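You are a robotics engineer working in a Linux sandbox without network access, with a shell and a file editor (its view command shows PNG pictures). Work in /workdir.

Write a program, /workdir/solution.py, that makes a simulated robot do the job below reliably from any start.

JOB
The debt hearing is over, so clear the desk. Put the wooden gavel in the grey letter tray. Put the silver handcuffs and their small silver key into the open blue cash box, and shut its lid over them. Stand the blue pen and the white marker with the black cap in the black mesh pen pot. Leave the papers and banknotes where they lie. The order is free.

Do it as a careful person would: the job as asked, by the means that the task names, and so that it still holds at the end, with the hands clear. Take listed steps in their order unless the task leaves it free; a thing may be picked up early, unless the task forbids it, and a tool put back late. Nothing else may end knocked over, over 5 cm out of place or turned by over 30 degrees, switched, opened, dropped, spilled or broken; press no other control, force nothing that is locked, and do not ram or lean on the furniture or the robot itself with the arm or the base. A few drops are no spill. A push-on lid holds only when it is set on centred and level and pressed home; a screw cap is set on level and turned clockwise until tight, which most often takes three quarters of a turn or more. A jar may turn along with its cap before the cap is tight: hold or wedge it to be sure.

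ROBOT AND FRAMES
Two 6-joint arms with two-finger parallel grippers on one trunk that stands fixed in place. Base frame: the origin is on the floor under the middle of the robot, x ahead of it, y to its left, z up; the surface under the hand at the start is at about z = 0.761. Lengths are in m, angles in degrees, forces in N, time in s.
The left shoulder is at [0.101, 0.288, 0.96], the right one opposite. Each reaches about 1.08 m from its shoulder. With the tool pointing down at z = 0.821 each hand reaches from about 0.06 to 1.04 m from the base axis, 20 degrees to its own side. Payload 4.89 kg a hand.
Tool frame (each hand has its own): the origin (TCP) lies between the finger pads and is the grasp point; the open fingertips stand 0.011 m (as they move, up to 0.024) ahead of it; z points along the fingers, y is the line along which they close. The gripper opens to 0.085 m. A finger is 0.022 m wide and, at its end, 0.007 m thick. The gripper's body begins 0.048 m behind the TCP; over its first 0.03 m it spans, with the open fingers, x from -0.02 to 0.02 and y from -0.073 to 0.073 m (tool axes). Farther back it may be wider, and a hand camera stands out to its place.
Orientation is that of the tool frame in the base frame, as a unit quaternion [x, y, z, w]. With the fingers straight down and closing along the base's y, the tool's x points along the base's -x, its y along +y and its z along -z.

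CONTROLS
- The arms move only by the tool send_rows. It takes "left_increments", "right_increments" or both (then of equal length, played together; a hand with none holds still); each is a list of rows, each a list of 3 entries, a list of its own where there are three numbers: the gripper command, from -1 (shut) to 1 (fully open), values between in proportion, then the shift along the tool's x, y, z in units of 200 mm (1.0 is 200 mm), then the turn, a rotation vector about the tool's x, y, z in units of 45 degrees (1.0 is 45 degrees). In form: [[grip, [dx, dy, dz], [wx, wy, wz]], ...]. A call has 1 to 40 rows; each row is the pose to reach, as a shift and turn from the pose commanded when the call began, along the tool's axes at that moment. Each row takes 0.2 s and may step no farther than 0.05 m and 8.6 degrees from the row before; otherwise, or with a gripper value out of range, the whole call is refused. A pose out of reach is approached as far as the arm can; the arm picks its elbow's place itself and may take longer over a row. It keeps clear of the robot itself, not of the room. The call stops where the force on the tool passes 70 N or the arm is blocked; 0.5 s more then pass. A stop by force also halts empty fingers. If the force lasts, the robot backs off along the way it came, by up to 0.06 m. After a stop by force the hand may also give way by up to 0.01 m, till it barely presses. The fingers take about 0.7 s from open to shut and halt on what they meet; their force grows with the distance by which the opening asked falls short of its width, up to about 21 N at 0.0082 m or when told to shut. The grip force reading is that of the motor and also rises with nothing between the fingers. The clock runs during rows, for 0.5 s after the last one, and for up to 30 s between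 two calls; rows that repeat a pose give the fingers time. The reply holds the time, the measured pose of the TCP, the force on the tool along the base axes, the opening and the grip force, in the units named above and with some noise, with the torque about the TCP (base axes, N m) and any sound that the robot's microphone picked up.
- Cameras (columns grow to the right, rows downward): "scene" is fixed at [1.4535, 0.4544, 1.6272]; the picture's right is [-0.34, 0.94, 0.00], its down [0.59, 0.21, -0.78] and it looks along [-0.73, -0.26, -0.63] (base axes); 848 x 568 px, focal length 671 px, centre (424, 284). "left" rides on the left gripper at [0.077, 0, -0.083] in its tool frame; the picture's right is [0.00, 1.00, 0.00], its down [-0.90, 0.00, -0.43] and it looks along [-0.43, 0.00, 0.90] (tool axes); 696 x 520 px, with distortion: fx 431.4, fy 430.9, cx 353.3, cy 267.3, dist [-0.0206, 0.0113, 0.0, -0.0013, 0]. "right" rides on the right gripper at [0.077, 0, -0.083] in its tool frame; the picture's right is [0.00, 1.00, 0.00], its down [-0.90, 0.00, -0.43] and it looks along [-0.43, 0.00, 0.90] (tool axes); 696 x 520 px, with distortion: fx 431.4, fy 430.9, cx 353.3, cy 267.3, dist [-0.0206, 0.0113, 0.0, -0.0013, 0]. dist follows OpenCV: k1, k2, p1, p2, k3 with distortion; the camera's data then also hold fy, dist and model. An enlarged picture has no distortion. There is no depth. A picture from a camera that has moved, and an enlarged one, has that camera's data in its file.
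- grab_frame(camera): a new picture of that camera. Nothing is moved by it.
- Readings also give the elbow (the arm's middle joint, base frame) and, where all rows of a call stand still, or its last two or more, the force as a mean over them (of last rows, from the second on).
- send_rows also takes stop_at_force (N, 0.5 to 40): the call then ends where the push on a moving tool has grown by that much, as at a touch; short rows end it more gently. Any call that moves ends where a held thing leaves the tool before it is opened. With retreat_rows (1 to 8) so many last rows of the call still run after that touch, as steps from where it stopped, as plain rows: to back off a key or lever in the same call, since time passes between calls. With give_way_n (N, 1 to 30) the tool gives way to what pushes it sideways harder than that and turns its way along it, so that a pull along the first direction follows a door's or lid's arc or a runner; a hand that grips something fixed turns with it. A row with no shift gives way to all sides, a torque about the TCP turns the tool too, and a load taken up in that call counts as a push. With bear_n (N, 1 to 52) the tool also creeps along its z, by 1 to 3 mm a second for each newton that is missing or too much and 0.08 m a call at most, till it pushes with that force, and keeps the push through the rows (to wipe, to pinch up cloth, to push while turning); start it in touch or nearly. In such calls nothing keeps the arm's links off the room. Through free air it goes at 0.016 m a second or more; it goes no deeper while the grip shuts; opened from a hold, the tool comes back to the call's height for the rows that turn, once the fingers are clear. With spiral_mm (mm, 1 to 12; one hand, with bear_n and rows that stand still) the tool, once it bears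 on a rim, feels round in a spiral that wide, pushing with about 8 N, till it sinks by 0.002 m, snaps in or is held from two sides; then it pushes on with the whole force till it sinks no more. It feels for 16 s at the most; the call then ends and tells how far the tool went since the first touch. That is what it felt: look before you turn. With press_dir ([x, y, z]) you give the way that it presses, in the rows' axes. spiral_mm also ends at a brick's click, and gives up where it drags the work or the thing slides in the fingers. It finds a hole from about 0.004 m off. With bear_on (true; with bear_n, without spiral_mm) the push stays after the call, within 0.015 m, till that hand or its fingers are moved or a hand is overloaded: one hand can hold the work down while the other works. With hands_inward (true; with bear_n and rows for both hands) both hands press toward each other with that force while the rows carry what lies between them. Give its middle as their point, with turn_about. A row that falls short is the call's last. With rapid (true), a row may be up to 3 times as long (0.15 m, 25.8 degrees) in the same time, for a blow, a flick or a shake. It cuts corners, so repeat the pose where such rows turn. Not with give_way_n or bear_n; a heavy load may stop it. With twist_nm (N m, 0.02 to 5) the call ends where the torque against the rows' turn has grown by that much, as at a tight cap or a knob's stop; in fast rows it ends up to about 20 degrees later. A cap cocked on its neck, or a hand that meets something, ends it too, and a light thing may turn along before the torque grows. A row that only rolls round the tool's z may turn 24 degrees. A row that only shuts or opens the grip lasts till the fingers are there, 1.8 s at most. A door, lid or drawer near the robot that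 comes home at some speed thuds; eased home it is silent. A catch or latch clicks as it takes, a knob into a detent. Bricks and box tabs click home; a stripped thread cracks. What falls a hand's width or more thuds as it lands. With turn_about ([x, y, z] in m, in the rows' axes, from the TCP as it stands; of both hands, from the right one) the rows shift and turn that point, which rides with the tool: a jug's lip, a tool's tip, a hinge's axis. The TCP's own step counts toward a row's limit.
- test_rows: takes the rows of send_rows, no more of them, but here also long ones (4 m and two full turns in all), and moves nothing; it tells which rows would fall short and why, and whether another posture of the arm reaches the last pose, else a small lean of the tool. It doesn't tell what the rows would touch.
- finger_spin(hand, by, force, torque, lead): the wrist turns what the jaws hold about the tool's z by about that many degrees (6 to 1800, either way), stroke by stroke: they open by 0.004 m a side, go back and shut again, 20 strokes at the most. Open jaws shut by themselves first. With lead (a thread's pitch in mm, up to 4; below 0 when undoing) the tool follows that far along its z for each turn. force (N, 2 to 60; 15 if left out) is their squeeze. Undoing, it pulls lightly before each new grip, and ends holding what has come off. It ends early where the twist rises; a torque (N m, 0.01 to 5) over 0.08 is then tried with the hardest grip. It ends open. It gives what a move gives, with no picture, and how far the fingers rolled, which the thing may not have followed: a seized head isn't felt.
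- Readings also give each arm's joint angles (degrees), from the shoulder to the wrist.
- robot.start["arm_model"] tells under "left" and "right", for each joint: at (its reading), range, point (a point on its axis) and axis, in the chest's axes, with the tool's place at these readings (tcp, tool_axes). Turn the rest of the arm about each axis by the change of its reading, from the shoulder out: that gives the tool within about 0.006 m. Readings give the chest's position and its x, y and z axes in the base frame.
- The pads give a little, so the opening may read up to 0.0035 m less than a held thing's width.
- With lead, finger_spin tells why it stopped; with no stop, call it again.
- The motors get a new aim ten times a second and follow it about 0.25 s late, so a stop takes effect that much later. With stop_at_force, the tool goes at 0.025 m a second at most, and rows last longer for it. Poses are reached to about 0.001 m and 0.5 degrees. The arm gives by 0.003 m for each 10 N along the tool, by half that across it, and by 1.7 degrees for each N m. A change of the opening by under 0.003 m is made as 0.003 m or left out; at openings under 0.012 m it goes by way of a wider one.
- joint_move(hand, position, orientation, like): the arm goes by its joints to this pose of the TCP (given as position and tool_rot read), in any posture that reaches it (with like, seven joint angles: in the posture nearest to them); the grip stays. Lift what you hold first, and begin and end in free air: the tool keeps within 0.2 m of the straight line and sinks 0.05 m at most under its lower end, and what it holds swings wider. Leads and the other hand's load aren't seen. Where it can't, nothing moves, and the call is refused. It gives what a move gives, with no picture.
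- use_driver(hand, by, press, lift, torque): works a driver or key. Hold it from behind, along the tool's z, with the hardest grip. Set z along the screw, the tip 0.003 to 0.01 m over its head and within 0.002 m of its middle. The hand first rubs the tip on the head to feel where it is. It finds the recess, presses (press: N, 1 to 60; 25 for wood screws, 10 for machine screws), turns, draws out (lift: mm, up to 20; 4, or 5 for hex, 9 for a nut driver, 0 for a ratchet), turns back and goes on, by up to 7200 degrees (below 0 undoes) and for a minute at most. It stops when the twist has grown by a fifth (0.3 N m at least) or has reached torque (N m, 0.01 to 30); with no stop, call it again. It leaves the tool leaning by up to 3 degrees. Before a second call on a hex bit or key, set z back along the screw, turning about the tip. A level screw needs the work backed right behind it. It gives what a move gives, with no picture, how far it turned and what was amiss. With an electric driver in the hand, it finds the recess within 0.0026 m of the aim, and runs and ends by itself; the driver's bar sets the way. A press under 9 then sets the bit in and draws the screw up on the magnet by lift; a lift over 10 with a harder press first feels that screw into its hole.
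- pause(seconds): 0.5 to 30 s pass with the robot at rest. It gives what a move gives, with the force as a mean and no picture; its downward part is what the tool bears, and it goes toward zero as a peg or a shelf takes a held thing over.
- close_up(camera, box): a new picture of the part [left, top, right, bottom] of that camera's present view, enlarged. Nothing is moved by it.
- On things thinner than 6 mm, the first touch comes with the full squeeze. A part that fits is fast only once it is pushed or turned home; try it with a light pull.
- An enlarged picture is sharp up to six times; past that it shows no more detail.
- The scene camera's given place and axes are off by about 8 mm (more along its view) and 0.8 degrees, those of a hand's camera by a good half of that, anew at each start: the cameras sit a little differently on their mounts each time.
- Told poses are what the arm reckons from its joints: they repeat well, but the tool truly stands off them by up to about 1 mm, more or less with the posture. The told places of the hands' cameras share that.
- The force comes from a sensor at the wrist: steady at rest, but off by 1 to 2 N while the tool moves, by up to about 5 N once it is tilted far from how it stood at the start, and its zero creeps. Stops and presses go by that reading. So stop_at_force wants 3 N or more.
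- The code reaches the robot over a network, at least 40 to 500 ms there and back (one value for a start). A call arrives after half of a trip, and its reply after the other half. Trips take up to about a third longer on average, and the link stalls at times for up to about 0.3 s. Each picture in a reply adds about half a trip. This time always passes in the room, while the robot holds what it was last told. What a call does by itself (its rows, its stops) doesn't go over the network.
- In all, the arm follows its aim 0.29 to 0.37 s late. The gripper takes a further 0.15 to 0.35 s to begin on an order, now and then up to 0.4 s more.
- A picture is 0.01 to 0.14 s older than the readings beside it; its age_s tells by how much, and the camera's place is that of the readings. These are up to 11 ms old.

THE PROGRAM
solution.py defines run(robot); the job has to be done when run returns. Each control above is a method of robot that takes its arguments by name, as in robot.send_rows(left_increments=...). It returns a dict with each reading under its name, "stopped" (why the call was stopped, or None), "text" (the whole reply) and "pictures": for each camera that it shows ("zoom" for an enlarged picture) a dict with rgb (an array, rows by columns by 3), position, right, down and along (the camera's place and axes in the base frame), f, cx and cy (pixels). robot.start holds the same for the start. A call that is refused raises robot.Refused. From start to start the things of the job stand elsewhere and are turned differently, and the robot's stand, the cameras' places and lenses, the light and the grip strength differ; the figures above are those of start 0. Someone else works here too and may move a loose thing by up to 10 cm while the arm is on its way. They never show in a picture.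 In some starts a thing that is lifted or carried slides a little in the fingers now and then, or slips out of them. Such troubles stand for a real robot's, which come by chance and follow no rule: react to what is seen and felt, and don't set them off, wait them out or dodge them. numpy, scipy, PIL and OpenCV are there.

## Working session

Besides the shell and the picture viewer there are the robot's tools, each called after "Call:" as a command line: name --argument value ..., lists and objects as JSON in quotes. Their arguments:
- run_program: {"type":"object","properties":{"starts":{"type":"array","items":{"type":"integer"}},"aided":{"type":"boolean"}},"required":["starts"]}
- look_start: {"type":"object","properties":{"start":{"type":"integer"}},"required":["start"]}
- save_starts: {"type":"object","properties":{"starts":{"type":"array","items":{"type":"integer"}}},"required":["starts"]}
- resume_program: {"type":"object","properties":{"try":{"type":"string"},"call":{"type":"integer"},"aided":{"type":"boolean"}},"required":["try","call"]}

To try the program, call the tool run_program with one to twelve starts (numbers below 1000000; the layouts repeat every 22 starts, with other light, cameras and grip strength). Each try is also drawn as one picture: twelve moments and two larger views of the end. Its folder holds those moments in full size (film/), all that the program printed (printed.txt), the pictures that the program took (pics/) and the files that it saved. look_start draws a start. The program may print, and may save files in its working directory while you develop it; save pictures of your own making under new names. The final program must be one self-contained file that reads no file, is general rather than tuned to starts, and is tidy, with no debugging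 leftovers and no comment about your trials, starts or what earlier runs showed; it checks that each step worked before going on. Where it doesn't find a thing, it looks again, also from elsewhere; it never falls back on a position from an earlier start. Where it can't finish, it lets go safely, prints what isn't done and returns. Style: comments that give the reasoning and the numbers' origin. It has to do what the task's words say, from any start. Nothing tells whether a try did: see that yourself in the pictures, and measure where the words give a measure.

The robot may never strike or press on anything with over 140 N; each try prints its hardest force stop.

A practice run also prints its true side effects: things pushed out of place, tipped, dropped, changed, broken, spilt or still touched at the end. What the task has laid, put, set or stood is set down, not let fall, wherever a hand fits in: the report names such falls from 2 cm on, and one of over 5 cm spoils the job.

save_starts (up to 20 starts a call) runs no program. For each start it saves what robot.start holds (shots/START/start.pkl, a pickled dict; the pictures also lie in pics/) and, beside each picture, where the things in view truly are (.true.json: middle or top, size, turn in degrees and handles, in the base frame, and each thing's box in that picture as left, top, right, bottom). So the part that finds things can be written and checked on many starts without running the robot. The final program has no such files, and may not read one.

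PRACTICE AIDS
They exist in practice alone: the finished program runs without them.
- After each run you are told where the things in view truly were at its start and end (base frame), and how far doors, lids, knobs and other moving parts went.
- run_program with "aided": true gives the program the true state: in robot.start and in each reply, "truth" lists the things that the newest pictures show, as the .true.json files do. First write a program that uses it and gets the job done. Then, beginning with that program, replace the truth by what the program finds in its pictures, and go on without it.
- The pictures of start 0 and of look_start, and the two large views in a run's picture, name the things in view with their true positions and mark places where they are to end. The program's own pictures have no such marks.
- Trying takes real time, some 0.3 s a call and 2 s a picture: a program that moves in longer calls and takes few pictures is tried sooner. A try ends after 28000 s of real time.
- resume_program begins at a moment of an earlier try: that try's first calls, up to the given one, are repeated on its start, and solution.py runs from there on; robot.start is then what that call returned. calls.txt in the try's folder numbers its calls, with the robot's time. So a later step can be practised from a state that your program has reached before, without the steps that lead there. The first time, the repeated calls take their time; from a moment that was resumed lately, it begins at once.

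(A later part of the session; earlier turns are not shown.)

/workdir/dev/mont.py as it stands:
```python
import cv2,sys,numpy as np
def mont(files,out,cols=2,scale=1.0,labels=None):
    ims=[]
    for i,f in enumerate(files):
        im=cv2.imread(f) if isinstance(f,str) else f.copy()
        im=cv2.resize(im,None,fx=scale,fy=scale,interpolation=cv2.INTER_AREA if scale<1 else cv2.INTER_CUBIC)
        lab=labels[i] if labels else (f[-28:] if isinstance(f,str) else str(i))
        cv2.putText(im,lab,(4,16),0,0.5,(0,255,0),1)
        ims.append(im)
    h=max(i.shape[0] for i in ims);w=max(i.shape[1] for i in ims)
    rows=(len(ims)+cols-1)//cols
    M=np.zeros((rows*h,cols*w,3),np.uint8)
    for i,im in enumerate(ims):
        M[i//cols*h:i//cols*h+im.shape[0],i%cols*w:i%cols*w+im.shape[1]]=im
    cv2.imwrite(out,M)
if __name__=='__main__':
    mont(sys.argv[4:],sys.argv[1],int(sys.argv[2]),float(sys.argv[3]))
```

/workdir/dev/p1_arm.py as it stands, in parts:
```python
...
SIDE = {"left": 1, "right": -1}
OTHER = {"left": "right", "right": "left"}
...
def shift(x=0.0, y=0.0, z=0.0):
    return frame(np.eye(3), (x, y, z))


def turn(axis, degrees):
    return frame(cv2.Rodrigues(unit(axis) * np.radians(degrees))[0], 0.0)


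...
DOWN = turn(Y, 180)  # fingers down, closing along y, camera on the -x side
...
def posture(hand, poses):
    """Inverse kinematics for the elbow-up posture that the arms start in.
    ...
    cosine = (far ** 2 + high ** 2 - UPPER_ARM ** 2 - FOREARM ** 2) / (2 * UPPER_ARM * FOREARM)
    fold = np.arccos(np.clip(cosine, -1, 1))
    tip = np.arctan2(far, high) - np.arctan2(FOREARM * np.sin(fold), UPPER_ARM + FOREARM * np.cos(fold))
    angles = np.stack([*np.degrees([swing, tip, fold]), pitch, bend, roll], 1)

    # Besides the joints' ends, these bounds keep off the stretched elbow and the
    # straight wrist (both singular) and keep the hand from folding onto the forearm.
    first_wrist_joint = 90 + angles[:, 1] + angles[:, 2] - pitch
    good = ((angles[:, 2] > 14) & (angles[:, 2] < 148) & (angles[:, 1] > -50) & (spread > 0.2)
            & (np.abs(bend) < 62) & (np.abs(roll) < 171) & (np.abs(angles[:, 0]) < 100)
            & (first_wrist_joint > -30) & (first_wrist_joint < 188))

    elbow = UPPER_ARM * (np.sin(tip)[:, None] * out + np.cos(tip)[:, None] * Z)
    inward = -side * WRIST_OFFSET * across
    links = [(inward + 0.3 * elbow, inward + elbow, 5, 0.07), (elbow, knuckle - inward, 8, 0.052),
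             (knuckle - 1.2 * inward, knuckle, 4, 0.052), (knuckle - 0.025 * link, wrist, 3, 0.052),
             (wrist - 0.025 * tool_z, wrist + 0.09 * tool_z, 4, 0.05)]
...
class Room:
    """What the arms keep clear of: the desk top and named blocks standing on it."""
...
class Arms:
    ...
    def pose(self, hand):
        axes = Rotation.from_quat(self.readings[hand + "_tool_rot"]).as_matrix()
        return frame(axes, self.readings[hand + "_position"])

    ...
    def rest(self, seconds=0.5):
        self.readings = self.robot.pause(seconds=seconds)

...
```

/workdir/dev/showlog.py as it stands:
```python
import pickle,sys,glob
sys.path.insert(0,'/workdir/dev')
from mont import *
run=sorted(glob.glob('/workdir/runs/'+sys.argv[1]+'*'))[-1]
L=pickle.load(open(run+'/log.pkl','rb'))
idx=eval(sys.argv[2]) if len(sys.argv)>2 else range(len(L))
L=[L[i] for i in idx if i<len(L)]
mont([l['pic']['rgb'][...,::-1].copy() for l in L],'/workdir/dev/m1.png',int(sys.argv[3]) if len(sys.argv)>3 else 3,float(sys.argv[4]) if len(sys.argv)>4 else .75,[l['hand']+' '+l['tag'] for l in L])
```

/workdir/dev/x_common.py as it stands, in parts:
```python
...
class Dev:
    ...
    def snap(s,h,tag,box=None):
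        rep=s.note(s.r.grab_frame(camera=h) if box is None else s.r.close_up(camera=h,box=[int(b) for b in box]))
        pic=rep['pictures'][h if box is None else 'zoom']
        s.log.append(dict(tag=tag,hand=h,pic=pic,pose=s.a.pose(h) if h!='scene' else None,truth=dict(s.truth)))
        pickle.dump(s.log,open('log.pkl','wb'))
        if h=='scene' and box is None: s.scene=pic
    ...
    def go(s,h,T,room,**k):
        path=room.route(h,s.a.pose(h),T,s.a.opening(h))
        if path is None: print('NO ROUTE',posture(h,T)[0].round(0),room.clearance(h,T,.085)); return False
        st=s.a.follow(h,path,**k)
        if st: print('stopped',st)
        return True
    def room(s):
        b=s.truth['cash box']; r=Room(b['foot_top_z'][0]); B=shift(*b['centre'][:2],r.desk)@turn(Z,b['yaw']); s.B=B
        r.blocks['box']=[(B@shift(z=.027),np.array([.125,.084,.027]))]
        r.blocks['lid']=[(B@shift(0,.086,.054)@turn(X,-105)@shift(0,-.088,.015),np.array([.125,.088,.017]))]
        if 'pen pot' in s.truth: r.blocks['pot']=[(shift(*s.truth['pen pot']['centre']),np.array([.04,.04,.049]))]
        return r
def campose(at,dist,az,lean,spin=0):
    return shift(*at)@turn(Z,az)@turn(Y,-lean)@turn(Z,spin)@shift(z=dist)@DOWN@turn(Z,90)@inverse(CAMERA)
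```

Call:
run_program --starts '[21]' --aided true

```text
start 21: the program ran to its end; ended at 180 s after 96 calls; force stops 0; side effects: none; picture: runs/005_start21/film.png
truly, at the start (base frame, m): gavel middle [0.974, 0.0, 0.789], turned -111.0 degrees; tray top [0.487, -0.392, 0.769], turned -103.0 degrees; handcuffs middle [0.861, 0.077, 0.769], turned -88.0 degrees; cash box middle [0.423, 0.505, 0.791], turned -158.0 degrees; handcuff key middle [0.515, 0.061, 0.766], turned 124.0 degrees; cash box lid middle [0.471, 0.384, 0.899], turned to 105.0 degrees (shut 0.0, open 105.0); pen middle [0.872, -0.269, 0.77], turned -100.0 degrees; pen pot middle [0.412, -0.13, 0.814], turned -95.0 degrees; marker pen middle [0.749, -0.246, 0.774], turned -48.0 degrees; ruler middle [0.692, 0.63, 0.766], turned -87.0 degrees; calculator middle [0.833, 0.434, 0.775], turned -96.0 degrees; highlighter middle [0.786, 0.323, 0.773], turned -13.0 degrees
truly, at the end (base frame, m): gavel middle [0.974, 0.0, 0.789], turned -111.0 degrees; tray top [0.487, -0.392, 0.769], turned -103.0 degrees; cash box middle [0.423, 0.505, 0.791], turned -158.0 degrees; handcuff key middle [0.514, 0.059, 0.766], turned 132.0 degrees; cash box lid middle [0.422, 0.507, 0.841], turned to -0.0 degrees (shut 0.0, open 105.0); pen middle [0.872, -0.269, 0.77], turned -100.0 degrees; pen pot middle [0.412, -0.13, 0.814], turned -95.0 degrees; marker pen middle [0.749, -0.246, 0.774], turned -48.0 degrees; ruler middle [0.692, 0.63, 0.766], turned -87.0 degrees; letter tray middle [0.487, -0.392, 0.797], turned -103.0 degrees
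truly, parts that move: cash box lid turns from 0 (shut) to 105 (open) degrees: 105 at the start, -0 to 105 on the way, -0 at the end; chain swivel turns from 0 (shut) to 180 (open) degrees: -5.5 at the start, -5.5 to -5.5 on the way, -5.5 at the end; chain link turns from 0 (shut) to 100 (open) degrees: -2 at the start, -2 to -2 on the way, -2 at the end; chain link turns from 0 (shut) to 100 (open) degrees: 1.8 at the start, 1.8 to 1.9 on the way, 1.9 at the end; chain link turns from 0 (shut) to 100 (open) degrees: 2.7 at the start, 2.7 to 2.8 on the way, 2.8 at the end; chain swivel turns from 0 (shut) to 100 (open) degrees: 2.2 at the start, 2.2 to 2.2 on the way, 2.2 at the end; chain swivel turns from 0 (shut) to 180 (open) degrees: -5.5 at the start, -5.5 to -5.5 on the way, -5.5 at the end; right cuff turns from 0 (shut) to 180 (open) degrees: -1 at the start, -1 to 240.5 on the way, 239.6 at the end
0.0], [0.0, 0.0, 1.0]]
touch stopped in row 11 (left hand): the force on the tool changed by as much as was asked; the commanded pose now lies on the row's line, as far along as the tool got | 0.02510000000000001 0.03 0.023702757939446352 [0.0, 0.1, 0.9]
w 0.0076
w 0.0025 [ 0.42  0.18 -2.44]
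None
None [ 0.45  0.02 -2.12] 0.0025
None [ 0.58 -0.39  0.24] 0.0025
None [ 0.66 -0.27 -0.06] 0.0025
stopped in row 6 (left hand): the force on the tool changed by as much as was asked; the commanded pose now lies on the row's line, as far along as the tool got [-0.31 -0.24 -0.26] 0.0025
stopped in row 2 (left hand): the force on the tool changed by as much as was asked; the commanded pose now lies on the row's line, as far along as the tool got [ 0.22 -0.43 -0.69] 0.0025
touch stopped in row 9 (left hand): the force on the tool changed by as much as was asked; the commanded pose now lies on the row's line, as far along as the tool got | 0.02310000000000001 0.0347 0.023254618642763576 [-0.2, 0.0, 0.3]
key w 0.0
key w 0.0
NO ROUTE [[ 38. -20. 148.  90.  -0.  16.]] [-1.]
touch stopped in row 2 (left hand): the force on the tool changed by as much as was asked; the commanded pose now lies on the row's line, as far along as the tool got | 0.026900000000000035 0.0 0.024234028589551086 [0.1, 0.0, 5.6]
0 [ 0.08   0.081  0.083 -1.    -1.    -1.    -1.    -1.    -1.     0.108
  0.114  0.121  0.128  0.135  0.143  0.151  0.154  0.149  0.144  0.139
  0.135  0.131  0.128  0.125  0.121  0.11   0.1    0.089  0.078  0.067]
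180 [0.08  0.081 0.083 0.085 0.087 0.09  0.093 0.098 0.103 0.108 0.114 0.121
 0.128 0.135 0.143 0.151 0.154 0.149 0.144 0.139 0.135 0.131 0.128 0.125
 0.121 0.11  0.1   0.089 0.078 0.067]
None [0.86 0.39 0.  ]
88.10344827586206 105.0 [0.423, 0.505, 0.791]
None [ 0.53 -1.85 18.4 ]
67.82758620689654 87.5 [0.423, 0.505, 0.791]
None [1.2  2.67 2.42]
47.55172413793103 54.2 [0.423, 0.505, 0.791]
None [ 2.3   1.48 -1.86]
27.27586206896551 26.5 [0.423, 0.505, 0.791]
None [ 3.49  1.3  -2.74]
7.0 6.6 [0.423, 0.505, 0.791]
click
-0.0
touch stopped in row 9 (left hand): the force on the tool changed by as much as was asked; the commanded pose now lies on the row's line, as far along as the tool got | 0.1059 0.0 0.024234028589551086 [0.7, -0.4, 0.9]
None
-0.0
touch stopped in row 5 (left hand): the force on the tool changed by as much as was asked; the commanded pose now lies on the row's line, as far along as the tool got | 0.1059 0.0 0.024234028589551086 [0.7, -0.2, 1.1]
None
```

```bash
cd /workdir; python3 dev/showlog.py 005 "[0,1,2,3,4,5,8,10,11,12,13,15,17,18,20,21]" 4 0.58; head -8 runs/005_start21/printed.txt | sed 's/stopped in.*|//'
```

```text
touch  0.01090000000000002 0.085 0.010858966777357593 [-0.3, 0.0, 1.0]
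touch  0.016000000000000014 0.0703 0.01618138761374823 [0.5, 0.0, 1.0]
touch  0.02100000000000002 0.0504 0.020987475169426346 [0.5, 0.1, 0.7]
touch  0.023499999999999965 0.0305 0.023659927884569082 [0.4, 0.0, 0.8]
touch  0.0242 0.0151 0.024463124036520324 [-0.4, 0.2, 0.8]
touch  0.023699999999999943 0.0 0.024234028589551086 [0.6, 0.5, 0.7]
time_s: 41.9
left_position: [0.6196, 0.1999, 0.8027]
```

View /workdir/dev/m1.png

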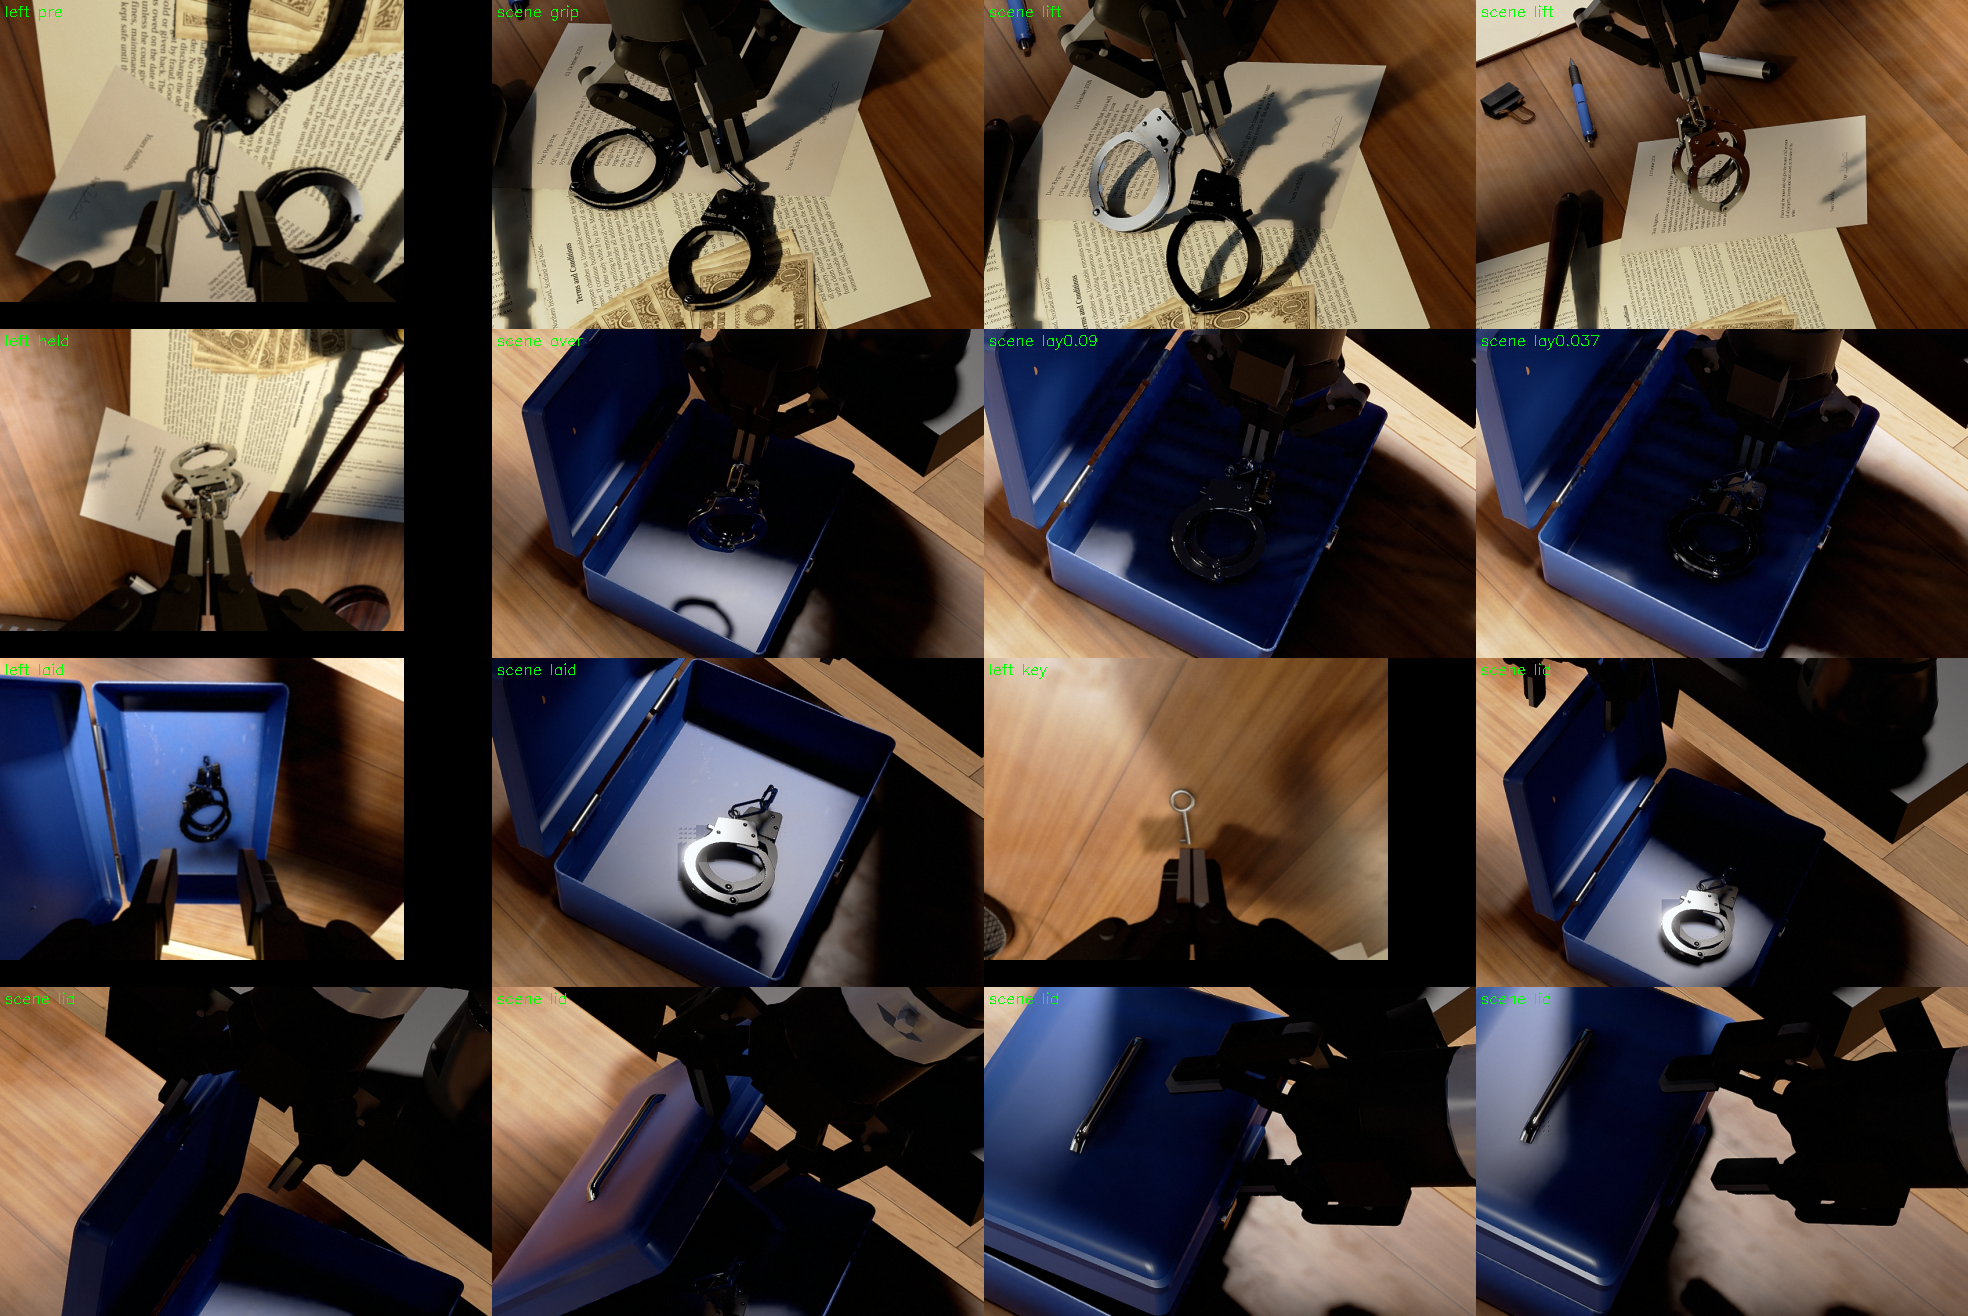

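```bash
cd /workdir; sed -i 's/(angles\[:, 2\] < 148)/(angles[:, 2] < 156)/' dev/p1_arm.py
cat > dev/x4.py <<'E'
SURVEY=[(.40,.50,.52,0,0,30),(.42,.15,.52,-30,0,0),(.55,-.12,.5,-40,20,30),(.88,.03,.42,-25,20,120),(.78,.45,.48,0,10,90)]
def run(robot):
    d=Dev(robot); a=d.a; room=Room(.76); room.blocks['all']=[(shift(.6,0,.76),np.array([.4,1,.25]))]
    park=lambda h:shift(.3,.62*SIDE[h],1.17)@turn(Z,60*SIDE[h])@DOWN
    for h in SIDE: d.log.append(dict(tag='start',hand=h,pic=robot.start['pictures'][h],pose=a.pose(h),truth={}))
    for h,s in SIDE.items():
        d.go(OTHER[h],park(OTHER[h]),room); a.asked[h]=0
        for x,y,dist,az,lean,spin in SURVEY:
            if d.go(h,campose((x,y*s,.76),dist,az*s,lean,spin*s),room): a.rest(); d.snap(h,'survey')
E
cat dev/p1_arm.py dev/x_common.py dev/x4.py > solution.py; python3 -c "
from solution import *
for x,y,dist,az,lean,spin in SURVEY:
    T=campose((x,y,.76),dist,az,lean,spin); q,g,_=posture('left',T); print(T[:3,3].round(2),q.round(),g)
"
```

```text
[0.43 0.52 1.17] [[ 34.  -2.  85. 115.   2.   4.]] [ True]
[0.45 0.13 1.17] [[-22.  13.  69. 115.   3.   7.]] [ True]
[ 0.48 -0.04  1.14] [[-30.  17.  71.  95. -12. -18.]] [ True]
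[0.78 0.11 1.05] [[  -4.   28.   83.   66.  -32. -102.]] [ True]
[0.72 0.48 1.13] [[ 27.  18.  74.  94. -27. -60.]] [ True]
```

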